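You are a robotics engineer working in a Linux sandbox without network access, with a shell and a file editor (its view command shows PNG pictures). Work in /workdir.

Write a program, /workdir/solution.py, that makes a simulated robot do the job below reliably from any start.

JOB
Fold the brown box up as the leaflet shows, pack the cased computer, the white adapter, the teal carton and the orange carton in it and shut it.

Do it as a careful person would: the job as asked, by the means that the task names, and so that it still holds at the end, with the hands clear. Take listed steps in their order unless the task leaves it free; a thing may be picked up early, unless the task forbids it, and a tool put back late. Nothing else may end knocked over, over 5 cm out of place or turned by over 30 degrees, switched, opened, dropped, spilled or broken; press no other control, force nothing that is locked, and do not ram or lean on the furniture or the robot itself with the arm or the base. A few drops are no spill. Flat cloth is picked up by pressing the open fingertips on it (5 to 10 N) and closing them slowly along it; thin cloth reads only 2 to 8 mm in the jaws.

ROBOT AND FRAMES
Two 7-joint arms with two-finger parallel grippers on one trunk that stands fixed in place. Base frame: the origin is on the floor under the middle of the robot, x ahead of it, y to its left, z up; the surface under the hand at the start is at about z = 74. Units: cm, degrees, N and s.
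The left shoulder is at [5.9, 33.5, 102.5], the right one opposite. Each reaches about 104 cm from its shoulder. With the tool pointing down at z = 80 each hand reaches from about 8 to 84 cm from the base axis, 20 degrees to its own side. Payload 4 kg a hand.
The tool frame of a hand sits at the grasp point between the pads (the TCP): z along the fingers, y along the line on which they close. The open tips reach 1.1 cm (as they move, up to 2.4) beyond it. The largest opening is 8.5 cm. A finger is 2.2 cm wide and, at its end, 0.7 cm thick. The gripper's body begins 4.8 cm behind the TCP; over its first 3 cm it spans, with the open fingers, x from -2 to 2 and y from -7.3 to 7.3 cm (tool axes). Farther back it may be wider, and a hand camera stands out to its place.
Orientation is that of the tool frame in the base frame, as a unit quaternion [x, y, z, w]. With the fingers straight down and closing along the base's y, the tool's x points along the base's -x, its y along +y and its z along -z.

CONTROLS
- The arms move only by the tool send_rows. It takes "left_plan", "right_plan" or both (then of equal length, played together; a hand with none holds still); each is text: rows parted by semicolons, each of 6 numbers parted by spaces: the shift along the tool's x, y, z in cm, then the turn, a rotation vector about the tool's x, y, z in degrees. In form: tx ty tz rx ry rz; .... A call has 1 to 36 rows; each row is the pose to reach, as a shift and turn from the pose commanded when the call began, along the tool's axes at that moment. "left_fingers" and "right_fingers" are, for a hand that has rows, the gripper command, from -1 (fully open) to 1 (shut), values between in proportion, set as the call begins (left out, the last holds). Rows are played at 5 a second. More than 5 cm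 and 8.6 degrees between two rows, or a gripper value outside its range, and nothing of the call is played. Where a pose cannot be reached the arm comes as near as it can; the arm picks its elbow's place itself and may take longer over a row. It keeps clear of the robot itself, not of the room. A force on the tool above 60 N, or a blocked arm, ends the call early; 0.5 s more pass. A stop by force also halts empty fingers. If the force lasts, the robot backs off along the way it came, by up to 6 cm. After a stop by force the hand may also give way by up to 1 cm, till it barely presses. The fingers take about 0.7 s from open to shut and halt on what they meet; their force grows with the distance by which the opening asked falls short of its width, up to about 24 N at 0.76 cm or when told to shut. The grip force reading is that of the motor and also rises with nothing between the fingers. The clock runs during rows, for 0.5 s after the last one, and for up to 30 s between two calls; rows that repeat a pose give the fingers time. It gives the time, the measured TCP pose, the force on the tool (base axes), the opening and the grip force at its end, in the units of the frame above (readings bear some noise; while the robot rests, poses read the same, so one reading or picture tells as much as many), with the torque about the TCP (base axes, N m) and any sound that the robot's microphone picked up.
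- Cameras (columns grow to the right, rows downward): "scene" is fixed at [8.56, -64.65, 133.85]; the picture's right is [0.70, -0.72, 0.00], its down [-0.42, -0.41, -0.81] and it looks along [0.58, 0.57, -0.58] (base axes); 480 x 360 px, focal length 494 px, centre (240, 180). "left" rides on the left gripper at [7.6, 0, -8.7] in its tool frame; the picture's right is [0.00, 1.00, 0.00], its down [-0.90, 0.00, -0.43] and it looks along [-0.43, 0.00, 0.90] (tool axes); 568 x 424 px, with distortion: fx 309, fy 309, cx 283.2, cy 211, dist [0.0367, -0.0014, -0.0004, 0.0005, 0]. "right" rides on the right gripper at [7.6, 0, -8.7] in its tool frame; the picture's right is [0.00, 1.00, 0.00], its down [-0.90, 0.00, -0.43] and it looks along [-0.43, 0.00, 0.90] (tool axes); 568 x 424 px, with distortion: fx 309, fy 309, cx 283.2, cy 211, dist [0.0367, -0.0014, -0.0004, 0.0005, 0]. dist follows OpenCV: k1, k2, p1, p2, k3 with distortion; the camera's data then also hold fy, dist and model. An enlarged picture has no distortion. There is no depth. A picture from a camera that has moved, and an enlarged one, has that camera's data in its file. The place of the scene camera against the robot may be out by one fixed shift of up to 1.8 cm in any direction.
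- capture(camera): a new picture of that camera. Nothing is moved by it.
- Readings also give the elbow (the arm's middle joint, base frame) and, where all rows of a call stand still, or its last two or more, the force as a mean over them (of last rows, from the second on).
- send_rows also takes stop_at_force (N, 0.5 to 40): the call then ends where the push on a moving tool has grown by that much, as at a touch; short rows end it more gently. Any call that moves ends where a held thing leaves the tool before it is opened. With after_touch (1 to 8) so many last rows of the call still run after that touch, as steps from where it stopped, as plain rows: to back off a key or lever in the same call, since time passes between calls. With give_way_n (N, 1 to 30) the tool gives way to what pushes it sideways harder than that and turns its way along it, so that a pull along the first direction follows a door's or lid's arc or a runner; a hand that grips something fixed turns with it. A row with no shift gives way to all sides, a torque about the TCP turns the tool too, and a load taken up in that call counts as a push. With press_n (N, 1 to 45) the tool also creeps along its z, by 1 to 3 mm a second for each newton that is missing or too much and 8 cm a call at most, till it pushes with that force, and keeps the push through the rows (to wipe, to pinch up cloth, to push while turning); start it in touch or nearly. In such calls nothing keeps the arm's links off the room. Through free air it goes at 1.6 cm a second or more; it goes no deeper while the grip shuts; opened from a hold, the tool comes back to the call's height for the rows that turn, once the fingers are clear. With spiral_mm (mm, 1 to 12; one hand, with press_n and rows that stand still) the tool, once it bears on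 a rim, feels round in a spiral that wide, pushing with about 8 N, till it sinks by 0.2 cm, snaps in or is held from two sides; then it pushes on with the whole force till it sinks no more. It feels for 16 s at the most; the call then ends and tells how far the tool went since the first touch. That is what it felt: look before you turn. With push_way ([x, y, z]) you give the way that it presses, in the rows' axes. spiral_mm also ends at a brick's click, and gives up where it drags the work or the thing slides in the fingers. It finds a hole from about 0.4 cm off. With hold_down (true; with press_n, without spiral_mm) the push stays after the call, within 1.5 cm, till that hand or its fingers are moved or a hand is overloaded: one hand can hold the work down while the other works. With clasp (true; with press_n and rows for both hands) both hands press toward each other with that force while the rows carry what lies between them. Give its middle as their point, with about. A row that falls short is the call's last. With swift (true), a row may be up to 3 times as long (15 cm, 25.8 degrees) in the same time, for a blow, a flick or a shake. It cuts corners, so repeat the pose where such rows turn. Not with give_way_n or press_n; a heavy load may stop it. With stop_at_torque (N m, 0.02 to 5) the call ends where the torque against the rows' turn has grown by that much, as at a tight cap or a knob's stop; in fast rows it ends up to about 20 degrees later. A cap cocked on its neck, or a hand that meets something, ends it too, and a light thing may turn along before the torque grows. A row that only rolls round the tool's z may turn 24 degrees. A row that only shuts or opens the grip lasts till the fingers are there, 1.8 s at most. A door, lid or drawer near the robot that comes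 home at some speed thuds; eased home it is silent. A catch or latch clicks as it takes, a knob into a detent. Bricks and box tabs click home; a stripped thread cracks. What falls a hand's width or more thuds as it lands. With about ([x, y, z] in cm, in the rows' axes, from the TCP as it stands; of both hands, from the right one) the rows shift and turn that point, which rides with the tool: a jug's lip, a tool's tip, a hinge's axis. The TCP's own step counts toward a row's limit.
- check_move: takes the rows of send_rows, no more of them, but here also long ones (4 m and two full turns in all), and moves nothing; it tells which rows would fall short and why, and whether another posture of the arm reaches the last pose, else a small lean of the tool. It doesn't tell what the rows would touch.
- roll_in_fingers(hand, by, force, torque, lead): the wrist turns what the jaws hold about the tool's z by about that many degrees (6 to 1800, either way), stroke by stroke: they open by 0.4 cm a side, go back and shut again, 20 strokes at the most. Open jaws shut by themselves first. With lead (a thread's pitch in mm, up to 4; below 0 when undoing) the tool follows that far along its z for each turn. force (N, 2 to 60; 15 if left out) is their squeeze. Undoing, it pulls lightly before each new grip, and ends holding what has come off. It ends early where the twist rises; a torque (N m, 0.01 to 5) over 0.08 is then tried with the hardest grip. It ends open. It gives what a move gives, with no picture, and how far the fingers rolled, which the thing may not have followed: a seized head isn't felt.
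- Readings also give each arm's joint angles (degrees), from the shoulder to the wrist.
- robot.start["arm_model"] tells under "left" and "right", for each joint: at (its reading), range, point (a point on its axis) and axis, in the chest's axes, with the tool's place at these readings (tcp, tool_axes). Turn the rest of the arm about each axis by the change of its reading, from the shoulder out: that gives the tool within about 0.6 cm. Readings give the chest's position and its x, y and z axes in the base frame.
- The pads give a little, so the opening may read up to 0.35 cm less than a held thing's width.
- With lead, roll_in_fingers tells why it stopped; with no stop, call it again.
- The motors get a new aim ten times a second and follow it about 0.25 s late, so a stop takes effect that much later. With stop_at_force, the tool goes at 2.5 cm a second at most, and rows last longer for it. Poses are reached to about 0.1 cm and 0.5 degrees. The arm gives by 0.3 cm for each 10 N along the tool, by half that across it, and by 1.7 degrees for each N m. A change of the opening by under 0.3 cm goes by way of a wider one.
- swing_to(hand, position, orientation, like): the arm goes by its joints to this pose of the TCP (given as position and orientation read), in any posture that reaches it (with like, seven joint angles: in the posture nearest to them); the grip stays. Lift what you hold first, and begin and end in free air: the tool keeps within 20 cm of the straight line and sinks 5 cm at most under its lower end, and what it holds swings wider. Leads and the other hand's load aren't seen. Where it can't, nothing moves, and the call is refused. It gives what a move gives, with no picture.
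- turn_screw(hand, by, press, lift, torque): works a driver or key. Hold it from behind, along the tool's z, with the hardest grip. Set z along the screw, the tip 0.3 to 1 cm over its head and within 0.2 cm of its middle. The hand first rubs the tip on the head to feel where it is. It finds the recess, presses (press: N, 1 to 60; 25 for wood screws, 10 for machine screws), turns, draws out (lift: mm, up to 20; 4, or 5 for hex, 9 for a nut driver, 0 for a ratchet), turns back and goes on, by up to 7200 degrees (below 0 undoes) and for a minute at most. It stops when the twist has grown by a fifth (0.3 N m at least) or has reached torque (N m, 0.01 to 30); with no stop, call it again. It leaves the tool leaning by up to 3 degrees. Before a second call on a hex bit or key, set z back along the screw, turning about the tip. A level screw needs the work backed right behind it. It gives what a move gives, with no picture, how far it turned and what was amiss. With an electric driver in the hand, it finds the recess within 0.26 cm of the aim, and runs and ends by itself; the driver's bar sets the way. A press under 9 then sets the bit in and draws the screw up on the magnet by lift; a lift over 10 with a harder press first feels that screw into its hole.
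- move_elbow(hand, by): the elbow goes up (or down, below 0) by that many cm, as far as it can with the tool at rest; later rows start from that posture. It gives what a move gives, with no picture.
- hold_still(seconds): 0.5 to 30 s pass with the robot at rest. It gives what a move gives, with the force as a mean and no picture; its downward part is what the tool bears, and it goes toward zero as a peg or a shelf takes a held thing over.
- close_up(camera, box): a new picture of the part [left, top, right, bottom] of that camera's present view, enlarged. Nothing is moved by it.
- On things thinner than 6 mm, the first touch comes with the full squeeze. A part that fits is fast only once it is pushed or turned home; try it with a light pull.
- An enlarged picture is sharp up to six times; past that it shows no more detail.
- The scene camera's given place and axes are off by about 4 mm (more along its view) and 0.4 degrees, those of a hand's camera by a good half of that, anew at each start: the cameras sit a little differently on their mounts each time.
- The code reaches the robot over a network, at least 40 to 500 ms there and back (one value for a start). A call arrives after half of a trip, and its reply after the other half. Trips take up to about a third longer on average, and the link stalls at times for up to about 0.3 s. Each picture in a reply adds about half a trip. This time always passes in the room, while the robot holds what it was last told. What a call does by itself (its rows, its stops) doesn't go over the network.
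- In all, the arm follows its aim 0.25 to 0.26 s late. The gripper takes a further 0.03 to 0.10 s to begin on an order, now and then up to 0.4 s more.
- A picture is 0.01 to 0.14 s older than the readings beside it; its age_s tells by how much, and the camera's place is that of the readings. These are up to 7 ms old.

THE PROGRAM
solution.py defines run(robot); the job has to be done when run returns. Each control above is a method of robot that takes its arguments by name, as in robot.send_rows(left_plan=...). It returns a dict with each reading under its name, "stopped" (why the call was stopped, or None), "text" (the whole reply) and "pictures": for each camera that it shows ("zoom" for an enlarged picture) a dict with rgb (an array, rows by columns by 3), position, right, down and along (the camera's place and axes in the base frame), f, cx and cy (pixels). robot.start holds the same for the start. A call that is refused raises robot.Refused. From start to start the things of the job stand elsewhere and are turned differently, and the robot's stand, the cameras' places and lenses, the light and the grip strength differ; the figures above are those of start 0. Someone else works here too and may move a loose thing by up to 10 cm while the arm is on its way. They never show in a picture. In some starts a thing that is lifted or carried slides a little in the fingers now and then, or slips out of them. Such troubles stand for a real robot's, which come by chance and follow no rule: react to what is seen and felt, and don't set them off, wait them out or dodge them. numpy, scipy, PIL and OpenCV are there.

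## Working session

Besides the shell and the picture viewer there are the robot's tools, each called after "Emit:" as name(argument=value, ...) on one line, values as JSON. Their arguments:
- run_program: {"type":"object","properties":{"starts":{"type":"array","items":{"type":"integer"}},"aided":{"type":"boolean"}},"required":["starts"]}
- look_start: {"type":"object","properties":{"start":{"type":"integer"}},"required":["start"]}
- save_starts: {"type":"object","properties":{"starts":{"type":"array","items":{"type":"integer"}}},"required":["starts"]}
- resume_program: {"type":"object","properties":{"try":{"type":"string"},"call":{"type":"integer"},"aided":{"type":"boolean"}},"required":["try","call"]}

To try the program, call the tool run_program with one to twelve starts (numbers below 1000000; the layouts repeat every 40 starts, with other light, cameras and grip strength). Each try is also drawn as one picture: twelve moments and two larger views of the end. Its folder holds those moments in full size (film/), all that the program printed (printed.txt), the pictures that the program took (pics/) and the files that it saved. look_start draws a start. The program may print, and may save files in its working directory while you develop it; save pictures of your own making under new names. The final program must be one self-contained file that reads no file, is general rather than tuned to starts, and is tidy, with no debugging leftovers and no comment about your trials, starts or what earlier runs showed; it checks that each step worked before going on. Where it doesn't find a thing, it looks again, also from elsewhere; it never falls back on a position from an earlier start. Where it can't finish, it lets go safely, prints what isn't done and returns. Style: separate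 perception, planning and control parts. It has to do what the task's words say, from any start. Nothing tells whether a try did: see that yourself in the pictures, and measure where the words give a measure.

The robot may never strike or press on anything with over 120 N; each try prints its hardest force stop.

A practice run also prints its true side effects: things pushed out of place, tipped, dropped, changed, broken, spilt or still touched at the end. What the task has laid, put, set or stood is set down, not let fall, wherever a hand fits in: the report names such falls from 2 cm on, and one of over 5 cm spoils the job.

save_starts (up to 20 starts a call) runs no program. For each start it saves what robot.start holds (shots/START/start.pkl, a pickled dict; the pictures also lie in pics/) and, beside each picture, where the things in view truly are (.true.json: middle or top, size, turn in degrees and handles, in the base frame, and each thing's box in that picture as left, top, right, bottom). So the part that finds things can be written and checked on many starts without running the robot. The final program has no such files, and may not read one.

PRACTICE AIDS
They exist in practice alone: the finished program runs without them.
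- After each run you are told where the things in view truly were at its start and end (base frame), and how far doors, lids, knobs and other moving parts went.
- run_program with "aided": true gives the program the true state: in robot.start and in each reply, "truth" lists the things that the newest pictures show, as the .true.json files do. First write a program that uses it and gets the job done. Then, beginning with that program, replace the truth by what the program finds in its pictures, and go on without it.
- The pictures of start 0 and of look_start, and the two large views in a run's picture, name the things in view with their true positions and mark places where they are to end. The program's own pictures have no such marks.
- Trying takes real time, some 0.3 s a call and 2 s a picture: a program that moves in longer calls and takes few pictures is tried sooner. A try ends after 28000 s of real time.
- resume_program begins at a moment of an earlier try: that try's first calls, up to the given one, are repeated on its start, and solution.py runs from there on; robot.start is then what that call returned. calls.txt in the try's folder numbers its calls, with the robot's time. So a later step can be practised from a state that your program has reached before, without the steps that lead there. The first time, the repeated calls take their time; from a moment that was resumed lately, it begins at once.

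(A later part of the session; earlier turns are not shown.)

```bash
cd /workdir && sed -n 298,375p src/e_job.py; cat src/d_ctl.py
```

```text
        return doubled

    def seat_front(self):
        """Press on top of the doubled wall, which drives its tabs into the slots."""
        axes = leaned_to_reach(self.box, 'left', (0, -7, 4.4), hand_axes(180), 0)

        def at(z):
            return self.box.pose((0, -6.95, z + dip(axes)), axes)

        self.rig.approach('left', [at(9)] * 3 + [at(5.5)], 0)
        for z in (4.2, 3.8):
            self.rig.move('left', at(z), rest=0.4)
        seated = self.rig.force('left')[2] > 3 and self.rig.point('left')[2] - TABLE - dip(axes) < 4.8
        self.rig.move('left', [at(5), at(9)])
        return seated

    def front_stands(self):
        """Whether the front wall stays upright by itself."""
        self.rig.move('left', self.box.pose((0, -24, 14), hand_axes(180, 20, -60)))
        view = self.measure(3, FRONT_UP)
        return card_share(view, self.box, patch(range(-7, 8), (-10.5, -11), [0])) < 0.3

    def lock_front(self):
        self.measure(9, FRONT_UP)
        for _ in range(3):
            self.clamp_side()
            self.roll_front()
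            doubled = self.pinch_front()
            self.rig.holding.discard('right')
            self.rig.grip('right', 3)
            self.rig.lift('right', 8)
            if self.front_stands() and doubled and self.seat_front():
                self.shape = TRAY_MADE
                return
        raise Trouble('the front wall would not lock')

    # ---- packing ---------------------------------------------------------------------

    def floor_under(self, item):
        return CARD if in_tray(self.box, self.places[item]) else 0.0

    def obstacles(self, item):
        others = [Obstacle(place, cuboid(other.size)) for other, place in self.places.items() if other != item]
        return others + tray_walls(self.box)

    def grasp_for(self, hand, item, for_tray):
        return best_grasp(hand, item, self.places[item], self.floor_under(item), self.obstacles(item),
                          self.mat, for_tray)

    def fit_for_tray(self, item):
        """Whether the right hand can take the thing, as it lies, straight into the tray."""
        grasp = self.grasp_for('right', item, True)
        return grasp is not None and grasp.cost < 20 and self.places[item].origin[1] < 12

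    def park(self, hand):
        here = self.rig.aim[hand]
        clear = raised(here, max(0, TABLE + 14 - here[0][2]))
        if hand == 'left':
            self.rig.move(hand, [clear, ROOM.pose((50, 34, 26), hand_axes(0, 20, 180))])
        else:
            self.rig.move(hand, [clear, camera_at(self.box, (2, 10, 31), hand_axes(180, 25, 0))])

    def pick(self, hand, item, for_tray):
        """Look from just above the thing till two looks agree, then grip and lift it."""
        rig = self.rig
        height = 7.0
        for _ in range(8):
            grasp = self.grasp_for(hand, item, for_tray)
            if grasp is None or (for_tray and grasp.cost > 45):
                return None
            while gap_to(hand_balls(raised(grasp.pose, height), OPEN), self.obstacles(item)) < 0.3:
                height += 0.5
            far = np.linalg.norm((grasp.pose[0] - rig.aim[hand][0])[:2]) > 12
            rig.approach(hand, [raised(grasp.pose, 12)] * int(far) + [raised(grasp.pose, height)], OPEN)
            before = self.places[item]
            seen = self.find_near(rig.look(hand), item, before.origin, 12, self.floor_under(item))
            if seen is None:
                return None


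# ======================================================================================
# Control
# ======================================================================================

class Slipped(Trouble):
    """What a hand held has left its fingers."""


class Rig:
    """Moves the hands through poses given in the room, and reads them."""

    def __init__(self, robot):
        self.robot = robot
        self.reply = robot.start
        self.aim = {hand: self.pose(hand) for hand in HANDS}
        self.cameras = {hand: Camera() for hand in HANDS}
        self.holding = set()         # hands that have to keep up their push through other moves

    def call(self, name, **arguments):
        try:
            reply = getattr(self.robot, name)(**arguments)
        except self.robot.Refused as refusal:
            raise Trouble(f'{name} was refused: {refusal}') from refusal
        if 'left_position' in reply:
            self.reply = reply
        return reply

    def pose(self, hand):
        return (np.array(self.reply[hand + '_position'], float),
                Rotation.from_quat(self.reply[hand + '_orientation']).as_matrix())

    def point(self, hand, part=TIP):
        position, axes = self.pose(hand)
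        return position + axes @ part

    def force(self, hand):
        return np.array(self.reply.get(hand + '_mean force', self.reply[hand + '_ft_force']), float)

    def opening(self, hand):
        return float(np.clip(self.reply[hand + '_opening'], 0, OPEN))

    def trim(self, hand):
        """Count further moves from where the free hand really is, which takes out its standing error."""
        self.aim[hand] = self.pose(hand)

    def look(self, hand):
        return View(self.call('capture', camera=hand)['pictures'][hand], self.cameras[hand])

    def swing(self, hand, pose):
        self.call('swing_to', hand=hand, position=pose[0].tolist(), like=POSTURE[hand],
                  orientation=Rotation.from_matrix(pose[1]).as_quat().tolist())
        self.trim(hand)

    def rows(self, paths, step):
        """Each hand's path, cut into equally many steps that are short enough to be played."""
        rows = {hand: [self.aim[hand]] for hand in paths}
        for index in range(max(map(len, paths.values()))):
            legs = {hand: (rows[hand][-1], path[min(index, len(path) - 1)]) for hand, path in paths.items()}
            count = max(max(np.linalg.norm(b[0] - a[0]) / step,
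                            np.degrees(Rotation.from_matrix(a[1].T @ b[1]).magnitude()) / 8.3)
                        for a, b in legs.values())
            count = max(1, int(np.ceil(count)))
            for hand, (a, b) in legs.items():
                rows[hand] += [blend(a, b, (i + 1) / count) for i in range(count)]
        return [dict(zip(rows, row)) for row in zip(*rows.values())][1:]

    def plan_text(self, hand, rows):
        position, axes = self.aim[hand]
        steps = [np.r_[(row[hand][0] - position) @ axes,
                       np.degrees(Rotation.from_matrix(axes.T @ row[hand][1]).as_rotvec())] for row in rows]
        return '; '.join(' '.join(f'{value:.3f}' for value in step) for step in steps)

    def play(self, paths, openings=None, step=4.5, touch=None, carrying=False):
        """Run the paths of one or both hands. False if a touch of `touch` newtons ended them."""
        paths = {**{hand: [self.aim[hand]] for hand in self.holding}, **paths}
        rows = self.rows(paths, step)
        for row in rows:
            if gap_between(*[hand_balls(row.get(hand, self.aim[hand]), self.opening(hand)) for hand in HANDS]) < -1:
                raise Trouble('the hands would meet')
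        options = {hand + '_fingers': 1 - 2 * opening / OPEN for hand, opening in (openings or {}).items()}
        if touch:
            options['stop_at_force'] = touch
        for _ in range(12):
            plans = {hand + '_plan': self.plan_text(hand, rows[:36]) for hand in paths}
            reply = self.call('send_rows', **plans, **options)
            why = reply['stopped'] or ('out of reach' if 'out of reach' in reply['text'] else None)
            if why is None:
                self.aim.update(rows[:36][-1])
                rows = rows[36:]
                if not rows:
                    return True
                continue
            for hand in paths:
                self.trim(hand)
            if touch and 'as was asked' in why:
                return False
            if 'left the tool' not in why:
                raise Trouble(f'a move ended early: {why}')
            if carrying:
                raise Slipped('a thing slipped out of the fingers')
            # Card that slides off a pad is taken for a lost thing; the move just goes on.
            done = max(0, int(why.split('row ')[1].split()[0]) - 2)
            rows = self.rows({hand: [row[hand] for row in rows[min(done, len(rows) - 1):]] for hand in paths}, step)
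        raise Trouble('a move was stopped again and again')

    def move(self, hand, path, opening=None, rest=0, **options):
        """Move one hand along a pose or a list of them, then keep the last for `rest` seconds."""
        path = path if isinstance(path, list) else [path]
        openings = None if opening is None else {hand: opening}
        return self.play({hand: path + path[-1:] * round(rest * 5)}, openings, **options)

    def approach(self, hand, path, opening=None):
        """Move to a pose just short of contact, and come to rest there exactly."""
        self.move(hand, path, opening, rest=0.4)
        self.trim(hand)

    def grip(self, hand, opening):
        self.move(hand, self.aim[hand], opening, rest=0.4)
        return self.opening(hand)

    def press(self, hand, pose, force):
        """Hold something down with the shut fingertips, which touch it at `pose`."""
        self.approach(hand, [raised(pose, height) for height in (5, 3, 1.6, 1.2)], 0)
        self.move(hand, [raised(pose, height) for height in (0.6, 0.2, -0.1, -0.3, -0.5)], rest=0.4)
        for wanted in (0.65 * force, force, force, force, force):
            felt = self.force(hand)
            if felt[2] > 0.9 * force and np.hypot(*felt[:2]) < 4:
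                break
            position, axes = self.aim[hand]
            give = np.clip((felt - UP * wanted) / (16, 16, 22), -0.9, 0.9)
            self.move(hand, (position + give, axes), rest=0.4)
        self.holding.add(hand)
        if self.force(hand)[2] < 0.6 * force:
            raise Trouble('there is nothing under the fingers to hold down')

    def lift(self, hand, height):
        """Take off any push, then raise the fingertips straight up to this height over the table."""
        self.holding.discard(hand)
        here = self.pose(hand)
        rise = max(0.7, TABLE + height - self.point(hand)[2])
        self.move(hand, [blend(self.aim[hand], here, 0.5), here, raised(here, 0.7), raised(here, rise)], rest=0.2)
        self.trim(hand)
```

```bash
cd /workdir && cat src/b_see.py
```

```text
# ======================================================================================
# Perception
# ======================================================================================

MAT_TONE = np.array([0.76, 1.0, 0.88], np.float32)      # the green mat under white light
CARD_COLOUR = ((0.55, 1.6), (0.04, 0.115), (-0.13, -0.045))
MAT_COLOUR = ((0.3, 1.4), (-0.13, -0.055), (-0.085, -0.02))
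# The hand's own open fingers in its picture: one of them, as (right, down) per unit of depth.
OWN_FINGER = np.array([(0.31, 0.12), (0.46, 0.12), (0.68, 0.32), (1.0, 0.42), (1.0, 0.8),
                       (0.55, 0.8), (0.52, 0.55), (0.38, 0.5), (0.31, 0.3)])

Mat = namedtuple('Mat', 'near far left right')
Edges = namedtuple('Edges', 'view points normals pixels expected')
Sighting = namedtuple('Sighting', 'frame score')


def sample(image, pixels):
    """The image's values at an array of shape (rows, columns, 2) of pixel places."""
    pixels = pixels.astype(np.float32)
    return cv2.remap(image, pixels[..., 0], pixels[..., 1], cv2.INTER_LINEAR,
                     borderMode=cv2.BORDER_REPLICATE)


def shades(tone):
    """Lightness, and how much redder and bluer than green a colour is."""
    total = tone.sum(-1) + 0.06
    return total / 3, (tone[..., 0] - tone[..., 1]) / total, (tone[..., 2] - tone[..., 1]) / total


def has_colour(tone, ranges):
    return np.all([(low <= v) & (v <= high) for v, (low, high) in zip(shades(tone), ranges)], 0)


class Camera:
    """What has been learned of one hand's camera: its colour cast and its error of mounting."""

    def __init__(self):
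        self.gain = None
        self.mount = np.zeros(6)     # a shift and a turn, in the camera's own axes

    def balance(self, rgb):
        if self.gain is None:
            red, green, blue = np.moveaxis(rgb, -1, 0)
            mat = (green > 1.12 * red) & (green < 1.9 * red) & (green > 1.03 * blue) & (green > 50)
            if mat.mean() < 0.02:
                return rgb / 150
            self.gain = MAT_TONE / np.median(rgb[mat], 0)
        return rgb * self.gain


class View:
    """One picture, and the mapping from the room into it."""

    def __init__(self, picture, camera):
        self.camera = camera
        self.tone = camera.balance(cv2.GaussianBlur(picture['rgb'].astype(np.float32), (0, 0), 0.7))
        self.position = np.array(picture['position'], float)
        self.axes = np.array([picture[key] for key in ('right', 'down', 'along')], float).T
        self.focal = np.array([picture['f'], picture.get('fy') or picture['f']])
        self.centre = np.array([picture['cx'], picture['cy']])
        self.lens = np.zeros(5) if picture.get('dist') is None else picture['dist']

    def project(self, points, mount=None):
        mount = self.camera.mount if mount is None else mount
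        seen = (points - self.position) @ self.axes - mount[:3]
        seen = seen @ Rotation.from_rotvec(np.radians(mount[3:])).as_matrix()
        x, y = (np.clip(seen[..., i] / np.maximum(seen[..., 2], 0.1), -3, 3) for i in (0, 1))
        k1, k2, p1, p2, k3 = self.lens
        r2 = np.minimum(x * x + y * y, 2)
        scale = 1 + r2 * (k1 + r2 * (k2 + r2 * k3))
        bent = (x * scale + 2 * p1 * x * y + p2 * (r2 + 2 * x * x),
                y * scale + 2 * p2 * x * y + p1 * (r2 + 2 * y * y))
        return np.stack(bent, -1) * self.focal + self.centre

    def shows(self, pixels, margin=2):
        size = np.array(self.tone.shape[1::-1]) - 1
        return np.all((pixels >= margin) & (pixels <= size - margin), -1)

    def clear_of_fingers(self, pixels):
        mask = np.ones(self.tone.shape[:2], np.float32)
        for side in (1, -1):
            cv2.fillPoly(mask, [np.int32(OWN_FINGER * (side, 1) * self.focal + self.centre)], 0)
        return self.shows(pixels) & (sample(mask, pixels) > 0.5)


class Plan:
    """A level grid over a part of the table; its rows run along x and its columns along y."""

    def __init__(self, x_range, y_range, height, cell):
        self.cell = cell
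        x, y = np.meshgrid(np.arange(*x_range, cell), np.arange(*y_range, cell), indexing='ij')
        self.points = np.stack([x, y, np.full_like(x, TABLE + height)], -1)

    def picture(self, view):
        """The colours that the view shows on the grid, and where in the picture they lie."""
        pixels = view.project(self.points)
        return sample(view.tone, pixels) * view.shows(pixels)[..., None], pixels

    def stencil(self, polygons, yaw, radius):
        """The polygons, turned by `yaw`, as a mask around the middle of a square of cells."""
        half = int(radius / self.cell)
        mask = np.zeros((2 * half + 1,) * 2, np.uint8)
        for polygon in polygons:
            cells = (polygon @ turn(UP, yaw).T)[:, 1::-1] / self.cell + half
            cv2.fillConvexPoly(mask, cv2.convexHull(np.int32(np.round(cells * 16))), 1, shift=4)
        return mask.astype(np.float32)


def correlate(image, kernel):
    return cv2.filter2D(image.astype(np.float32), -1, kernel, borderType=cv2.BORDER_CONSTANT)


def find_mat(views):
    plan = Plan((20, 110), (-85, 65), 0, 0.5)
    green = np.any([has_colour(plan.picture(view)[0], MAT_COLOUR) for view in views], 0)
    green = cv2.morphologyEx(green.astype(np.uint8), cv2.MORPH_OPEN, np.ones((4, 4)))
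    if green.sum() < 2000:
        return None
    (near, right), (far, left) = np.percentile(plan.points[green > 0][:, :2], (0.2, 99.8), 0)
    return Mat(near, far, left, right)


def search_box(views, shape):
    """Where the box roughly lies, anywhere in the views."""
    plan = Plan((15, 110), (-85, 55), CARD, 0.7)
    votes = 0
    for view in views:
        tone = plan.picture(view)[0]
        light, red, _ = shades(tone)
        votes = votes + has_colour(tone, CARD_COLOUR) * 1.0 - ((red < 0.03) & (light > 0.4))
    best = (0.5, None)
    for yaw in range(0, 360, 3):
        inside = plan.stencil(shape.solids, yaw, 33)
        around = (cv2.dilate(inside, np.ones((7, 7))) - inside) * (1 - plan.stencil(shape.unsure, yaw, 33))
        score = correlate(np.sign(votes), inside - around) / inside.sum()
        if score.max() > best[0]:
            best = (score.max(), Frame(*plan.points.reshape(-1, 3)[score.argmax(), :2], yaw))
    return best[1]


def outline(view, frame, shape):
    """Points of the box's outline in this view (box frame), and their outward ways in the picture."""
    covered = np.zeros(view.tone.shape[:2], np.float32)
    points, normals = [], []
    for index, solid in enumerate(shape.solids + shape.unsure):
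        pixels = view.project(frame.world(solid))
        hull = cv2.convexHull(pixels.astype(np.float32), returnPoints=False)[:, 0]
        cv2.fillConvexPoly(covered, np.int32(np.round(pixels[hull] * 16)), 1, shift=4)
        if index >= len(shape.solids):
            continue
        for a, b in zip(hull, np.roll(hull, -1)):
            count = int(np.linalg.norm(solid[b] - solid[a]) / 0.4)
            along = pixels[b] - pixels[a]
            for share in (np.arange(count) + 0.5) / max(count, 1):
                points.append(solid[a] + share * (solid[b] - solid[a]))
                normals.append(np.array([along[1], -along[0]]) / (np.linalg.norm(along) + 1e-9))
    points, normals = np.array(points), np.array(normals)
    pixels = view.project(frame.world(points))
    beyond = pixels[:, None] + normals[:, None] * np.array([2.0, 4.0, 6.0])[:, None]
    free = (sample(covered, beyond).max(1) < 0.5) & view.shows(pixels, 7)
    return points[free], normals[free]


def card_edges(view, frame, shape, window):
    """Where card gives way to mat or table, within `window` pixels of the expected outline."""
    points, normals = outline(view, frame, shape)
    if not len(points):
        return Edges(view, points, normals, normals, 0)
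    gap = 7                                               # half pixels to either side of an edge
    steps = np.arange(-2 * window - gap, 2 * window + gap + 1) / 2
    pixels = view.project(frame.world(points))
    light, red, blue = shades(sample(view.tone, pixels[:, None] + normals[:, None] * steps[:, None]))
    warmth = 2 * red - blue
    inner, outer = warmth[:, :-2 * gap], warmth[:, 2 * gap:]
    fits = (inner > 0.17) & (outer < 0.08) & (light[:, 2 * gap:] > 0.25) & (light[:, :-2 * gap] > 0.2)
    middle = (inner + outer) / 2
    before, after = warmth[:, gap:-gap] - middle, warmth[:, gap + 1:1 - gap] - middle
    place = steps[gap:-gap] + 0.5 * before / np.maximum(before - after, 1e-6)
    slack = np.where(fits & (before >= 0) & (after < 0), np.abs(place), np.inf)
    found = np.isfinite(slack.min(1))
    shift = place[np.arange(len(points)), slack.argmin(1)]
    return Edges(view, points[found], normals[found], (pixels + normals * shift[:, None])[found], len(points))


def edge_errors(edges, frame, mount=None):
    return ((edges.view.project(frame.world(edges.points), mount) - edges.pixels) * edges.normals).sum(1)


def fit_box(views, frame, shape, windows=(14, 8, 4, 3), calibrate=False):
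    """The box frame that lays the shape's outline on the views, or None if they don't show it.

    With `calibrate`, the mounting errors of the cameras are worked out along with it.
    """
    cameras = list(dict.fromkeys(view.camera for view in views)) if calibrate else []
    mounts = np.array([camera.mount for camera in cameras]).reshape(-1, 6)
    spread = np.array([0.15, 0.15, 0.25, 0.2, 0.2, 0.2])
    for window in windows:
        found = [card_edges(view, frame, shape, window) for view in views]
        if sum(len(edges.points) for edges in found) < 25:
            return None

        def errors(values):
            tried = dict(zip(cameras, values[3:].reshape(-1, 6)))
            misses = np.concatenate([edge_errors(edges, frame.moved(values[:3]), tried.get(edges.view.camera))
                                     for edges in found])
            damped = misses / (1 + (5 * misses / window) ** 2) ** 0.45
            return np.r_[damped, values[:3] * (0.3, 0.3, 0.1), 1.5 * (values[3:].reshape(-1, 6) / spread).ravel()]

        values = least_squares(errors, np.r_[0, 0, 0, mounts.ravel()], max_nfev=25).x
        frame, mounts = frame.moved(values[:3]), values[3:].reshape(-1, 6)
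        for camera, mount in zip(cameras, mounts):
            camera.mount = mount
    close = sum((np.abs(edge_errors(edges, frame)) < 1.5).sum() for edges in found)
    return frame if close > max(20, 0.2 * sum(edges.expected for edges in found)) else None


def card_share(view, frame, points):
    """The share of these points (box frame) at which the view shows card."""
    pixels = view.project(frame.world(points))[None]
    return (has_colour(sample(view.tone, pixels), CARD_COLOUR) & view.shows(pixels)).mean()


def item_edges(view, item, frame):
    """Points on the edges of a thing that face the camera, and their cross ways in the picture."""
    corners = cuboid(item.size)
    eye = frame.local(view.position)
    shares = np.linspace(0.15, 0.85, 12)[:, None]
    points, ways = [], []
    for i in range(4):
        along = corners[(i + 1) % 4] - corners[i]
        faces_camera = (eye - corners[i]) @ np.cross(along, UP) > 0.15 * eye[2] * np.linalg.norm(along)
        for start in [corners[i + 4]] + [corners[i]] * int(faces_camera):
            points.append(start + shares * along)
            ends = view.project(frame.world([start, start + along]))
            way = (ends[1] - ends[0]) / np.linalg.norm(ends[1] - ends[0])
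            ways.append(np.tile((way[1], -way[0]), (len(shares), 1)))
    return np.concatenate(points), np.concatenate(ways)


def fit_item(view, item, frame, floor=0.0):
    """Lay the thing's edges on the view, from a rough place."""
    logs = np.log(view.tone + 0.08)
    grid = np.stack(np.meshgrid(*[np.linspace(-1, 1, 7)] * 3), -1).reshape(-1, 3)
    for span, half_gap in ((0.9, 2.5), (0.3, 1.5), (0.1, 1.5)):
        points, ways = item_edges(view, item, frame)
        states = frame.state + grid * span * (1, 1, 12)
        cos, sin = cosd(states[:, 2:]), sind(states[:, 2:])
        pixels = view.project(np.stack(np.broadcast_arrays(
            states[:, :1] + cos * points[:, 0] - sin * points[:, 1],
            states[:, 1:2] + sin * points[:, 0] + cos * points[:, 1], TABLE + floor + points[:, 2]), -1))
        seen = view.clear_of_fingers(pixels[len(grid) // 2][None])[0]
        if seen.mean() < 0.45:
            return Sighting(frame, 0.1)
        contrast = np.linalg.norm(sample(logs, pixels + ways * half_gap) - sample(logs, pixels - ways * half_gap), axis=-1)
        scores = (contrast / (contrast + 0.3))[:, seen].mean(1) * np.sqrt(seen.mean())
        frame = Frame(*states[scores.argmax()])
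    return Sighting(frame, scores.max())


def find_item(view, item, x_range, y_range, floor=0.0):
    """The likeliest place of the thing within these bounds, and how well it fits (0 if nowhere)."""
    plan = Plan(np.add(x_range, (-6, 6)), np.add(y_range, (-6, 6)), floor + item.size[2], 0.25)
    tone, pixels = plan.picture(view)
    seen = view.clear_of_fingers(pixels)
    coloured = has_colour(tone, item.colour) & seen
    logs = np.log(cv2.GaussianBlur(tone, (0, 0), 0.8) + 0.08)
    slopes = np.gradient(logs, axis=(0, 1))
    half = np.array(item.size[:2]) / 2
    best, yaws = np.zeros(seen.shape), np.zeros(seen.shape)
    for yaw in range(0, 180, 10):
        top = plan.stencil([block(half[0] - 0.2, 0.2 - half[1], half[1] - 0.2)], yaw, 6)
        fill = correlate(coloured, top / top.sum())
        sides = []
        for axis in (0, 1):
            way = level(yaw + 90 * axis)
            slope = np.linalg.norm(slopes[0] * way[0] + slopes[1] * way[1], axis=-1)
            slope = np.where(seen, slope / (slope + 0.1), 0.15)
            strip = block(0.2, -0.7 * half[1 - axis], 0.7 * half[1 - axis]) + X * half[axis]
            for sign in (1, -1):
                side = plan.stencil([strip * sign], yaw + 90 * axis, 6)
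                sides.append(correlate(slope, side / side.sum()))
        score = np.clip((fill - 0.4) / 0.3, 0, 1) * (np.mean(sides, 0) + np.min(sides, 0)) / 2
        yaws[score > best] = yaw
        best = np.maximum(best, score)
    margin = int(6 / plan.cell)
    inner = np.s_[margin:-margin, margin:-margin]
    place = np.unravel_index(best[inner].argmax(), best[inner].shape)
    if best[inner][place] < 0.22:
        return Sighting(None, 0.0)
    rough = plan.points[inner][place]
    return max((fit_item(view, item, Frame(rough[0], rough[1], yaws[inner][place] + quarter), floor)
                for quarter in (0, 90)), key=lambda sighting: sighting.score)
```

```bash
cd /workdir && cat src/c_plan.py src/z_dbg.py
```

```text
# ======================================================================================
# Planning
# ======================================================================================

ROOM = Frame(0, 0, 0)
Grasp = namedtuple('Grasp', 'cost pose width opening')
Obstacle = namedtuple('Obstacle', 'frame corners')


def finger_length(opening):
    """How far the fingertips reach beyond the TCP; they swing forward as they close."""
    return 1.1 + 0.89 * (np.sqrt(5.7 ** 2 - (opening / 2 - 0.5) ** 2) - np.sqrt(5.7 ** 2 - 3.75 ** 2))


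def pad_edge(axes, way, opening):
    """The middle of the end of the gripping pad that lies toward `way` (tool frame)."""
    return np.array([0, np.sign(axes[:, 1] @ way) * opening / 2, finger_length(opening)])


def tip_edge(axes, way):
    """The outer edge of the shut fingertips that lies toward `way` (tool frame)."""
    return TIP + Y * np.sign(axes[:, 1] @ way) * 0.65


def dip(axes):
    """How far a corner of a leaning fingertip is below the middle of its end."""
    return 1.1 * abs(axes[2, 0])


def resting(point, axes):
    """Where the middle of the shut fingertips is when their lowest corner is as high as `point`."""
    return np.asarray(point, float) + UP * (dip(axes) + 0.65 * abs(axes[2, 1]))


def camera_at(frame, eye, axes):
    return frame.pose(eye, axes, CAMERA)


def reaches(hand, pose):
    return np.linalg.norm(pose[0] + pose[1] @ WRIST - SHOULDER[hand]) < REACH


def leaned_to_reach(box, hand, point, axes, toward=None):
    """The axes, leaned (toward the shoulder, unless told) just enough to get the tips to `point`."""
    if toward is None:
        toward = bearing(box.local(SHOULDER[hand]) - point)
    for lean in range(50):
        if reaches(hand, box.pose(point, tilt(lean, toward) @ axes)):
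            return tilt(lean, toward) @ axes
    raise Trouble(f'the box is out of reach of the {hand} hand')


def hand_balls(pose, opening):
    """Centres and radii of balls that fill the hand, its camera and the wrist."""
    end, half = finger_length(opening), opening / 2
    side = [(0, half + 0.2, end - 1, 1.15), (0, half + 0.4, end - 3, 1.3), (0, 0.8 * half + 1.4, end - 5, 2),
            (0, 0.5 * half + 2.8, end - 7, 2.2), (0, 4.2 + 0.2 * half, -6.4, 2.2), (6, 2.5, -16, 2.8)]
    middle = [(0, 0, -7, 3.9), (0, 0, -10, 4.2), (7.6, 0, -9.6, 3.2)]
    middle += [(0, 0, z, 4.7) for z in (-14, -18, -22, -26.5, -31)]
    balls = np.concatenate([side, np.multiply(side, (1, -1, 1, 1)), middle])
    return balls[:, :3] @ pose[1].T + pose[0], balls[:, 3]


def gap_between(balls, others):
    return (np.linalg.norm(balls[0][:, None] - others[0], axis=2) - balls[1][:, None] - others[1]).min()


def gap_to(balls, obstacles):
    gaps = [10.0]
    for frame, corners in obstacles:
        centres = frame.local(balls[0])
        nearest = np.clip(centres, corners.min(0), corners.max(0))
        gaps.append((np.linalg.norm(centres - nearest, axis=1) - balls[1]).min())
    return min(gaps)


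def gap_to_leaflet(balls, mat):
    """The leaflet leans back from about the far edge of the mat; the fingers don't count."""
    centres, radii = balls
    gaps = (mat.far - 2 - centres[:, 0]) * cosd(25) + (centres[:, 2] - TABLE) * sind(25) - radii
    return gaps[radii >= 2].min()


def tray_walls(box):
    walls = both_sides(slab([(9.5, -7.55), (9.8, 7.3)], 0, 4.3))
    walls += [block(9.8, -7.55, -6.55, 0, 4.4), block(9.8, 6.8, 7.3, 0, 4.1)]
    return [Obstacle(box, wall) for wall in walls]


def folding_place(mat, places):
    """Where the blank is folded: square to the robot, within reach and clear of the things."""
    edge = min([place.world(cuboid(item.size))[:, 1].min() for item, place in places.items()] + [mat.left])
    return Frame(max(48.0, mat.near + 5.5), np.clip(edge - 20.5, -29.0, max(-20.0, mat.right + 27)), 180)


def closing_place(box):
    """Where the lid is worked on: in the middle, so that both hands get at both ends of the box."""
    return Frame(box.origin[0], np.interp(box.origin[0], (50, 58), (-8, -5)), 180)


def drag_stroke(box, goal):
    """Frames for one stroke of dragging. The card lags behind the fingers, so a stroke overshoots."""
    step = box.offset_to(goal)
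    length, angle = np.hypot(*step[:2]), abs(step[2])
    share = min(1.4, 12 / max(length, 0.01), 30 / max(angle, 0.01))
    count = 2 + int(share * max(length, angle / 2.5) / 0.8)
    return [box.moved(share * step * (t, t, t * t)) for t in np.linspace(0, 1, count)]


def grasp_pose(place, floor, axes, width):
    """The pose that grips a thing standing at `place`; `axes` are given in the room."""
    return place.origin + UP * (floor + 1.5) - axes[:, 2] * (finger_length(width) - 0.6), axes


def best_grasp(hand, item, place, floor, obstacles, mat, for_tray):
    """The least awkward grasp. One that is to go into the tray is upright and across a set way."""
    outward = bearing(place.origin - SHOULDER[hand])
    ways = [item.across] if for_tray else [way for way in (0, 1) if item.size[way] < 7]
    leans = [(0, 0)] if for_tray else [(a, b) for a in range(-40, 41, 4) for b in range(-10, 11, 5)]
    found = []
    for way in ways:
        width = item.size[way]
        upright = hand_axes(outward + wrap(place.yaw + 90 * (1 - way) - outward, 180))
        for pitch, roll in leans:
            pose = grasp_pose(place, floor, upright @ turn(Y, pitch) @ turn(X, roll), width)
            if not (reaches(hand, pose) and reaches(hand, raised(pose, 7))):
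                continue
            for play in (2.6, 1.6, 1.0):
                opening = min(OPEN, width + play)
                balls = hand_balls(pose, opening)
                cost = (abs(pitch) + 4 * abs(roll) + width + 4 * (2.6 - play)
                        + 80 * max(0, 0.1 - gap_to(balls, obstacles)) + 6 * max(0, 1 - gap_to_leaflet(balls, mat)))
                found.append(Grasp(cost, pose, width, opening))
    return min(found, key=lambda grasp: grasp.cost, default=None)


def handover_spot(box, obstacles):
    """A free spot in front of the tray that both hands reach."""
    spots = [box.world((x, y, 0)) for x in (2, -2, 4, -6) for y in (-14, -16)]
    return max(spots, key=lambda spot: min(6.3, gap_to((spot[None], np.zeros(1)), obstacles)))


def in_tray(box, place):
    return np.all(np.abs(box.local(place.origin)[:2]) < (HALF_X, HALF_Y))


def misplacement(box, item, place):
    """How far the corners of a thing are from where they belong in the tray."""
    shift = np.abs(box.local(place.origin)[:2] - item.spot).max()
    period = 180 if item.size[0] - item.size[1] > 1 else 90
    return shift + item.size[0] / 2 * sind(abs(wrap(place.yaw - box.yaw, period)))


def flap_arc(radius, angle):
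    """A point on the outer face of a flap that stands at `angle`: (outward from its crease, up)."""
    half = CARD / 2
    return radius * cosd(angle) + half * sind(angle), half + radius * sind(angle) - half * cosd(angle)


def ear_face(side, end, angle):
    """Where the shut fingertips touch the outer face of an ear that is folded in by `angle`."""
    stand = 80                                            # a folded side springs back to this
    up_side = np.array([side * cosd(stand), 0, sind(stand)])
    inward = np.array([-side * sind(stand), 0, cosd(stand)])
    along = cosd(angle) * end * Y + sind(angle) * inward
    normal = sind(angle) * end * Y - cosd(angle) * inward
    point = np.array([HALF_X * side, 7.1 * end, 0]) + 2.6 * up_side + 3.2 * along
    return (point + normal * (CARD / 2 + 0.75 * abs(normal[0]) + 1.1 * abs(normal[1])))[:2]


def tuck_point(lid, flap, standoff=0.0):
    """A point (y, z) on the outer face of the lid's flap; the lid is open by `lid` degrees."""
    hang, out = flap - lid, CARD / 2 + standoff
    return (HALF_Y - LID * cosd(lid) - 2.2 * cosd(hang) - out * sind(hang),
            WALL + LID * sind(lid) - 2.2 * sind(hang) + out * cosd(hang))


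# ---------------- development only ----------------
import inspect, pickle, base64, traceback
np.set_printoptions(precision=1, suppress=True, linewidth=250)
_D = dict(n=0, T={}, seen={}, job=None, log=[])
_AB={'right side':'RS','left side':'LS','right front ear':'RFE','left front ear':'LFE','right back ear':'RBE','left back ear':'LBE','front wall':'FW','wall top':'WT','inner wall':'IW','back wall':'BW','lid':'LID','right lid wing':'RW','left lid wing':'LW','lid flap':'LF'}
_STD=('clock','position','orientation','ft_force','torque','opening','grasp_force','joint angles','elbow','z of','axes','mean force','pressing with','stops so far')
def _log(*a):
    with open('trace.txt','a') as f: f.write(' '.join(str(x) for x in a)+'\n')
def _where():
    st=[f.function for f in inspect.stack(0)][::-1]
    st=[x for x in st[st.index('run')+1:] if x not in ('run','play','call','_call','move','_where','<listcomp>','go','w','<genexpr>','_w')]
    return '.'.join(st[-3:])
def _truebox():
    b=_D['T'].get('brown box'); return b and Frame(*b['centre'][:2],b['yaw'])
def _note(o):
    t=o.get('truth'); out=[]
    if not t: return ''
    if isinstance(t,dict): t=t.get('things',t)
    for x in t:
        n=x['name']; _D['T'][n]=x; k=_AB.get(n[10:])
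        if k and abs(x['now']-_D['seen'].get(k,0))>1.9: out.append(f"{k}{x['now']:.0f}"); _D['seen'][k]=x['now']
        if n=='brown box' or n in [i.name for i in ITEMS]:
            v=np.array([*x['centre'],x['yaw']%360/5,x.get('tilt',0)/5])
            if np.abs(v-_D['seen'].get(n,0)).max()>0.25: out.append(f"{n.split()[1 if n[0] in 'bcw' else 0][:4]}{x['centre']}{x['yaw']:.0f}t{x.get('tilt')}".replace(' ','')); _D['seen'][n]=v
    return ' '.join(out)
_call0=Rig.call
def _call(self,name,**k):
    _D['n']+=1
    try: o=_call0(self,name,**k)
    except Trouble as e: _log(_D['n'],_where(),e); raise
    ch=_note(o); B=_D['job'].box or ROOM; s=''
    if name!='capture':
        for h in HANDS:
            if h+'_plan' in k or k.get('hand')==h:
                if h in self.holding: s+=f' {h[0]}hold{self.force(h)[2]:.0f}'; continue
                s+=f" {h[0].upper()} {B.local(self.point(h))} F{np.round(self.force(h)@B.axes).astype(int)} o{self.opening(h):.2f}"
                q=np.array(o[h+'_joint angles'])
                if (np.abs(q)>np.array([165,120,165,140,165,110,165])).any(): s+=f' Q{np.round(q).astype(int)}'
        for l in o['text'].split('\n'):
            if not any(l.split(':')[0].endswith(w) for w in _STD): s+=' |'+l[:160]
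    if name!='capture' or ch: _log(_D['n'],f"t{self.reply['clock']:.0f}",_where(),' '.join(s.split()).replace('[ ','['),ch)
    for fn,cam in SNAP.items():
        if name=='send_rows' and fn in _where(): _call(self,'capture',camera=cam)
    return o
Rig.call=_call
def _wrap(name,show):
    f0=globals()[name]
    def w(*a,**k):
        r=f0(*a,**k); _log('   ',name,show(r,*a,**k)); return r
    globals()[name]=w
def _f2(v): return ' '.join(f'{x:.2f}' for x in v)
def _showbox(r,views,frame,shape,**k):
    if r is None: return 'NONE'
    E=[card_edges(v,r,shape,3) for v in views]; t=_truebox()
    return f"{_f2(r.state)} moved {_f2(frame.offset_to(r))} n {sum(len(e.points) for e in E)}/{sum(e.expected for e in E)}"+(f" ERR {_f2(t.offset_to(r))}" if t else '')
def _showitem(r,view,item,*a,**k):
    t=_D['T'].get(item.name)
    if r.frame is None: return item.name+' none'
    return f"{item.name} {r.score:.2f} {_f2(r.frame.state)}"+(f" ERR {_f2([*(r.frame.origin[:2]-t['centre'][:2]),wrap(r.frame.yaw-t['yaw'],180)])}" if t else '')
_wrap('fit_box',_showbox); _wrap('find_item',_showitem); _wrap('card_share',lambda r,*a:f'{r:.2f}')
_wrap('folding_place',lambda r,mat,p:f'{r.state} {np.array(mat)}')
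_init0=Job.__init__
def _init(self,robot):
    _init0(self,robot); _D['job']=self; _log(_note(robot.start))
    if RESUME:
        d=pickle.loads(base64.b64decode(RESUME)); _D['n']=d['n']; self.mat=Mat(*d['mat']); self.box=Frame(*d['box'])
        self.shape=globals()[d['shape']]; self.places={ITEMS[i]:Frame(*v) for i,v in d['places'].items()}; self.rig.holding=set(d['holding'])
        for h in HANDS: c=self.rig.cameras[h]; c.gain,c.mount=np.float32(d['cam'][h][0]),np.array(d['cam'][h][1]); self.rig.aim[h]=tuple(np.array(x) for x in d['aim'][h])
Job.__init__=_init
STEPS=['line_up','fold_sides','fold_ears','raise_front','lock_front','pack','centre_tray','fold_back','fold_wings','raise_lid','shut']
def _stage(name):
    f0=getattr(Job,name)
    def _w(self):
        if not STEPS.index(FIRST)<=STEPS.index(name)<=STEPS.index(LAST): return
        if self.box:
            d=dict(n=_D['n'],mat=[float(v) for v in self.mat],box=self.box.state.tolist(),shape=[k for k,v in globals().items() if v is self.shape][0],places={ITEMS.index(i):p.state.tolist() for i,p in self.places.items()},holding=list(self.rig.holding),
                cam={h:(c.gain.tolist(),c.mount.tolist()) for h,c in self.rig.cameras.items()},aim={h:[x.tolist() for x in self.rig.aim[h]] for h in HANDS})
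            open(f'state_{name}.txt','w').write(f"{_D['n']} "+base64.b64encode(pickle.dumps(d)).decode())
        _log('=====',name,*[np.round(self.rig.reply[h+'_joint angles']).astype(int) for h in HANDS])
        try: return f0(self)
        except Trouble as e: _log('TROUBLE',e); raise
        except Exception: _log(traceback.format_exc()); raise
    setattr(Job,name,_w)
for _n in STEPS: _stage(_n)
```

```bash
cd /workdir && ls runs | tail -12; cut -c1-170 runs/046_start0/trace.txt | head -120
```

```text
044_start23
044_start3
044_start30
044_start33
044_start36
044_start38
044_start7
044_start9
045_start0
045_start23
045_start27
046_start0
box[48.8,-20.0,74.1]-176t0 comp[79.0,18.3,75.3]165t0 adap[52.9,12.7,75.2]13t0 teal[62.9,14.1,75.2]-100t0 oran[51.7,21.7,75.1]161t0 WT16 RBE83 LBE82 FW46 RS81 LS76 LFE81 R
===== lock_front [ -3  55 -64  95  47  38 -76] [-12  37  -6 106 -35  48 -52]
124 t334 lock_front.measure.view_box R [4.3 9. 17.7] F[0 0 0] o0.00 
    fit_box 48.67 -20.19 184.33 moved -0.00 -0.10 -0.13 n 133/148 ERR -0.13 -0.19 0.33
126 t338 lock_front.clamp_side.approach R [10.2 -0.3 7.1] F[0 0 0] o3.51 
127 t340 lock_front.clamp_side R [9.6 -0.6 1.4] F[-1 0 0] o3.51 
128 t342 lock_front.clamp_side.grip R [9.6 -0.6 1.4] F[0 0 0] o0.27 RS90
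129 t345 lock_front.roll_front.approach L [1.8 -16.2 4.8] F[-1 0 -1] o0.00 rhold1 
131 t348 lock_front.roll_front L [1.9 -7.9 6.3] F[-1 -2 0] o0.00 rhold-0 IW2 WT19 FW88 RFE90 LFE90
133 t350 lock_front.roll_front L [1.9 -7.1 6.1] F[-1 -4 0] o0.00 rhold0 box[48.7,-20.3,74.2]-176t0 IW5 WT26 FW91 LFE95
135 t352 lock_front.roll_front L [1.8 -6.5 5.8] F[-1 -5 3] o0.00 rhold-0 IW9 WT34 RFE110 LFE98
137 t354 lock_front.roll_front L [1.8 -6.2 5.6] F[0 -8 8] o0.00 rhold-0 WT40 RFE116
139 t355 lock_front.roll_front L [1.8 -6. 5.4] F[2 -8 12] o0.00 rhold0 IW12 WT43 LFE101
141 t361 lock_front.roll_front L [1.8 -5.7 4.7] F[-1 -1 11] o0.00 rhold0 IW9 WT73 RFE109 LFE107 LS85
143 t363 lock_front.roll_front L [1.9 -5.3 4.7] F[-1 -3 5] o0.00 rhold-0 
145 t364 lock_front.roll_front L [1.8 -4.5 4.8] F[0 -3 7] o0.00 rhold-0 
147 t366 lock_front.roll_front L [1.8 -4. 4.4] F[0 -3 7] o0.00 rhold-0 IW11 WT80 RFE107 LS88
149 t368 lock_front.roll_front L [1.8 -4. 4.2] F[1 -6 14] o0.00 rhold0 WT84 RFE109
150 t368 lock_front.roll_front  LS90
151 t374 lock_front.roll_front L [1.8 -4. 3.8] F[1 -2 20] o0.00 rhold0 RS92 IW18 WT86 LS92
152 t374 lock_front.roll_front  RFE107
153 t376 lock_front.roll_front L [2.2 -12.8 11.2] F[0 0 0] o0.00 rhold0 box[48.7,-20.0,74.2]-176t0 RS90 RFE87 IW6 WT50 FW53 LFE81
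155 t379 lock_front.pinch_front.approach L [0.9 -13.2 4.1] F[0 0 0] o4.49 rhold0 LS80
156 t382 lock_front.pinch_front L [1. -5.7 4.1] F[1 -4 3] o4.53 rhold0 WT59 FW91 RFE90 LFE102
157 t383 lock_front.pinch_front L [1. -5.3 3.5] F[1 -3 2] o4.59 rhold-0 box[48.8,-20.3,74.1]-177t0 WT74 IW12 LS86
158 t384 lock_front.pinch_front L [1. -5.4 2.9] F[0 -4 6] o4.12 rhold-0 WT88 LFE98 LS90
159 t386 lock_front.pinch_front L [0.9 -5.6 2.3] F[1 -5 7] o3.64 rhold0 WT98 IW20 LFE93
160 t387 lock_front.pinch_front L [1. -5.8 1.1] F[-1 -3 8] o3.35 rhold0 IW42
161 t388 lock_front.pinch_front L [1. -6.2 1. ] F[-1 -4 6] o2.61 rhold0 IW54 LFE90
162 t390 lock_front.pinch_front L [1. -6.5 0.9] F[0 -2 5] o2.32 rhold-0 IW60 FW89
163 t391 lock_front.pinch_front L [1.1 -6.6 0.9] F[0 2 4] o2.25 rhold-0 box[48.7,-20.0,74.1]-176t0 IW64 WT95
164 t393 lock_front.pinch_front L [1.1 -6.6 0.9] F[0 2 4] o2.20 rhold0 
165 t394 lock_front.pinch_front.grip L [1.2 -6.8 0.7] F[0 2 2] o3.09 rhold0 IW59
166 t396 lock_front.pinch_front.grip L [1.1 -6.9 0.6] F[0 2 1] o5.54 rhold1 IW48 FW85 WT82
167 t398 lock_front.pinch_front.lift L [1.2 -6.7 8.9] F[0 0 0] o5.47 rhold1 IW33 WT56 RFE87 FW53 LFE81 LS80
168 t400 lock_front.grip R [9.6 -0.6 1.4] F[0 0 0] o2.99 RS82
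169 t402 lock_front.lift R [9.6 -1. 7.9] F[0 0 1] o2.99 
170 t404 lock_front.front_stands L [-0.2 -24.1 14.3] F[0 -1 1] o5.47 
171 t408 front_stands.measure.view_box R [4.3 3.1 17.6] F[0 0 0] o0.00 
    fit_box 48.66 -20.25 184.39 moved -0.01 -0.06 0.06 n 140/144 ERR -0.04 -0.25 0.39
    card_share 1.00
173 t412 lock_front.clamp_side.approach R [10. -0.2 6.9] F[0 0 0] o3.46 
174 t413 lock_front.clamp_side R [9.6 -0.5 1.3] F[0 0 0] o3.46 
175 t415 lock_front.clamp_side.grip R [9.6 -0.5 1.3] F[0 0 0] o0.29 RS90
176 t418 lock_front.roll_front.approach L [1.9 -16. 5.3] F[0 0 0] o0.00 rhold0 
178 t422 lock_front.roll_front L [1.9 -8.3 6.2] F[0 0 -2] o0.00 rhold-1 
180 t425 lock_front.roll_front L [2. -7.3 6. ] F[0 0 2] o0.00 rhold1 WT59 FW58
182 t427 lock_front.roll_front L [2.1 -6.7 5.5] F[0 -2 1] o0.00 rhold2 IW35 WT64 FW61
184 t428 lock_front.roll_front L [2.1 -6.1 5.3] F[0 0 4] o0.00 rhold-1 FW67 LFE89
186 t430 lock_front.roll_front L [2.1 -5.9 5.1] F[1 2 10] o0.00 rhold0 IW41 WT62 FW69 LFE93
188 t436 lock_front.roll_front L [2.1 -6.1 4.3] F[0 1 8] o0.00 rhold0 IW46 WT73 FW65 LFE89 LS90
190 t438 lock_front.roll_front L [2.1 -5.7 4.4] F[-1 -1 2] o0.00 rhold0 IW44
192 t439 lock_front.roll_front L [2.1 -4.8 4.5] F[0 0 4] o0.00 rhold0 IW42 FW69 LFE91 LS87
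194 t441 lock_front.roll_front L [2.1 -4.4 3.8] F[-1 0 3] o0.00 rhold1 FW75 LFE94 LS91
196 t442 lock_front.roll_front L [2.1 -4.2 3.3] F[1 0 7] o0.00 rhold-0 IW50 FW79
198 t448 lock_front.roll_front L [2.2 -4.2 2.7] F[0 3 9] o0.00 rhold-0 IW62 WT69 FW83 RFE89
200 t451 lock_front.roll_front L [2.1 -13.4 11. ] F[0 -1 1] o0.00 rhold-0 RFE87 IW34 WT56 FW53 LFE81
202 t454 lock_front.pinch_front.approach L [1.3 -13.3 3.8] F[0 0 0] o4.54 rhold-0 
203 t456 lock_front.pinch_front L [0.7 -6. 4. ] F[-1 -4 0] o4.60 rhold0 box[48.8,-20.4,74.2]-176t0 WT53 FW81 RFE89 LFE91 LS78
204 t458 lock_front.pinch_front L [0.8 -5.5 3.4] F[-1 -1 2] o4.58 rhold-0 IW38 FW89 LFE103 LS81
205 t459 lock_front.pinch_front L [0.7 -5.6 2.9] F[0 -3 5] o4.01 rhold0 WT61 IW46 LS87
206 t461 lock_front.pinch_front L [0.7 -5.9 2.2] F[0 -2 0] o3.64 rhold1 |stopped in row 3 (left hand): the held thing left the tool; the commanded pose is now the measure
207 t462 lock_front.pinch_front L [0.8 -5.8 2.1] F[-2 -3 3] o3.68 rhold1 FW89 LFE92
208 t463 lock_front.pinch_front L [0.9 -5.9 1. ] F[1 0 -1] o3.59 rhold1 |stopped in row 3 (left hand): the held thing left the tool; the commanded pose is now the measure
209 t465 lock_front.pinch_front L [0.9 -5.9 0.7] F[0 -3 3] o3.39 rhold1 
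210 t466 lock_front.pinch_front L [1. -6.4 0.5] F[0 -1 0] o2.59 rhold0 box[48.6,-20.1,74.2]-176t0 IW63 WT92 LS89
211 t467 lock_front.pinch_front L [1. -6.7 0.6] F[1 -1 1] o2.29 rhold-0 IW72 WT89
212 t468 lock_front.pinch_front L [1. -6.9 0.6] F[2 2 1] o1.87 rhold1 IW88 WT79
213 t470 lock_front.pinch_front L [1. -7. 0.6] F[2 2 2] o1.80 rhold1 
214 t471 lock_front.pinch_front.grip L [0.9 -7. 0.7] F[1 2 2] o3.05 rhold1 IW79
215 t473 lock_front.pinch_front.grip L [0.9 -7. 0.6] F[0 1 1] o5.55 rhold0 FW84 IW59 WT71
216 t475 lock_front.pinch_front.lift L [1.1 -7.2 9.3] F[0 1 1] o5.53 rhold0 IW46 WT56 RFE87 FW53 LFE81 LS80
217 t477 lock_front.grip R [9.6 -0.5 1.3] F[0 0 0] o2.98 RS82
218 t479 lock_front.lift R [9.7 -0.4 8.1] F[0 1 1] o2.98 
219 t482 lock_front.front_stands L [0.1 -23.4 13.9] F[0 0 0] o5.53 
220 t486 front_stands.measure.view_box R [4.2 2.7 17.6] F[0 0 0] o0.00 
    fit_box 48.52 -20.25 184.33 moved -0.14 0.00 -0.06 n 135/144 ERR -0.08 -0.25 0.33
    card_share 1.00
222 t490 lock_front.clamp_side.approach R [10.1 -0.5 6.9] F[0 0 0] o3.51 
223 t491 lock_front.clamp_side R [9.6 -0.6 1.4] F[0 0 0] o3.51 
224 t493 lock_front.clamp_side.grip R [9.6 -0.6 1.4] F[0 0 0] o0.29 RS90
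225 t496 lock_front.roll_front.approach L [2. -15.8 4.9] F[0 0 0] o0.01 rhold0 
227 t500 lock_front.roll_front L [1.9 -8.2 5.9] F[1 0 0] o0.01 rhold0 
229 t502 lock_front.roll_front L [1.8 -7.1 5.9] F[0 0 -1] o0.01 rhold-0 
231 t504 lock_front.roll_front L [1.8 -6.3 5.5] F[1 -1 1] o0.01 rhold1 WT59 FW56
233 t506 lock_front.roll_front L [1.8 -5.8 5.2] F[1 1 6] o0.01 rhold0 IW48 FW62 LFE90
235 t507 lock_front.roll_front L [1.8 -5.9 4.4] F[0 0 3] o0.01 rhold1 IW58 WT64 FW59 LFE88 LS90
237 t513 lock_front.roll_front L [1.8 -5.9 4.3] F[2 -1 11] o0.01 rhold0 
239 t515 lock_front.roll_front L [1.8 -5.5 4.3] F[0 -3 4] o0.01 rhold-2 RFE90 LFE90
241 t516 lock_front.roll_front L [1.8 -4.4 4.2] F[0 0 1] o0.01 rhold0 IW53 WT62 FW61 RFE88 LS86
243 t518 lock_front.roll_front L [1.8 -4. 3.8] F[-1 0 2] o0.01 rhold0 WT65 FW64 LFE93 LS89
245 t520 lock_front.roll_front L [1.8 -3.9 3.4] F[-1 0 10] o0.01 rhold-1 IW63 WT59 FW67 RFE92 LFE95 LS91
247 t526 lock_front.roll_front L [1.9 -3.8 3.2] F[0 4 14] o0.01 rhold0 IW72 WT52 FW70 RFE90 LFE93
249 t529 lock_front.roll_front L [1.5 -13. 10.9] F[0 0 1] o0.01 rhold0 RFE87 IW46 WT56 FW53 LFE81
251 t533 lock_front.pinch_front.approach L [0.8 -13.4 4.1] F[0 0 0] o4.49 rhold-0 
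252 t535 lock_front.pinch_front L [0.8 -5.9 3.8] F[0 -5 2] o4.57 rhold1 box[48.6,-20.5,74.2]-177t0 WT51 IW44 FW80 RFE89 LFE93 LS79
253 t537 lock_front.pinch_front L [0.9 -5.3 3.1] F[0 -2 0] o4.57 rhold1 IW46 FW89 LFE104 LS82
254 t539 lock_front.pinch_front L [0.8 -5.4 2.6] F[0 -2 0] o4.13 rhold-1 |stopped in row 3 (left hand): the held thing left the tool; the commanded pose is now the measur
255 t540 lock_front.pinch_front L [0.9 -5.5 2.6] F[-1 -3 0] o4.13 rhold3 FW87
256 t541 lock_front.pinch_front L [0.9 -5.8 1.9] F[0 -5 3] o3.64 rhold4 WT66 IW65 LS86
257 t543 lock_front.pinch_front L [1. -5.9 0.6] F[-1 -2 1] o3.27 rhold0 |stopped in row 3 (left hand): the held thing left the tool; the commanded pose is now the measure
258 t544 lock_front.pinch_front L [0.9 -5.9 0.6] F[-1 -2 2] o3.27 rhold1 
259 t545 lock_front.pinch_front L [1. -6.4 0.4] F[-1 -2 0] o2.43 rhold0 |stopped in row 2 (left hand): the held thing left the tool; the commanded pose is now the measure
260 t546 lock_front.pinch_front L [1. -6.4 0.5] F[0 0 -3] o2.52 rhold2 LFE90
261 t548 lock_front.pinch_front L [1. -6.7 0.5] F[-1 -2 0] o1.98 rhold3 IW85
262 t550 lock_front.pinch_front L [1. -7. 0.5] F[2 1 0] o1.48 rhold4 IW100 WT72
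263 t552 lock_front.pinch_front L [0.9 -7.1 0.5] F[0 -1 0] o0.90 rhold3 IW109
264 t555 lock_front.pinch_front.grip L [1. -7. 0.5] F[0 0 0] o3.04 rhold3 IW102 WT77
265 t556 lock_front.pinch_front.grip L [0.9 -7. 0.5] F[0 0 0] o5.57 rhold3 
266 t558 lock_front.pinch_front.lift L [1.1 -6.9 9. ] F[0 0 0] o5.55 rhold2 
267 t560 lock_front.grip R [9.6 -0.5 1.3] F[0 0 0] o3.01 
268 t562 lock_front.lift R [9.5 -0.3 8. ] F[0 0 1] o3.01 
269 t565 lock_front.front_stands L [-0.3 -23.9 14.1] F[-1 0 0] o5.55 
270 t568 front_stands.measure.view_box R [4.3 2.7 17.8] F[0 0 0] o0.00 
    fit_box 48.45 -20.39 184.16 moved -0.06 -0.14 -0.17 n 136/143 ERR -0.15 -0.19 0.16
    card_share 0.00
272 t572 lock_front.seat_front.approach L [-0.2 -7. 5.6] F[0 0 0] o0.00 
273 t574 lock_front.seat_front L [-0.1 -6.8 4.5] F[0 -1 5] o0.00 |heard: click, click WT82 IW97
274 t575 lock_front.seat_front L [-0.1 -6.7 4.5] F[0 -2 10] o0.00 
275 t577 lock_front.seat_front L [-0. -6.8 8.7] F[0 1 0] o0.00 
```

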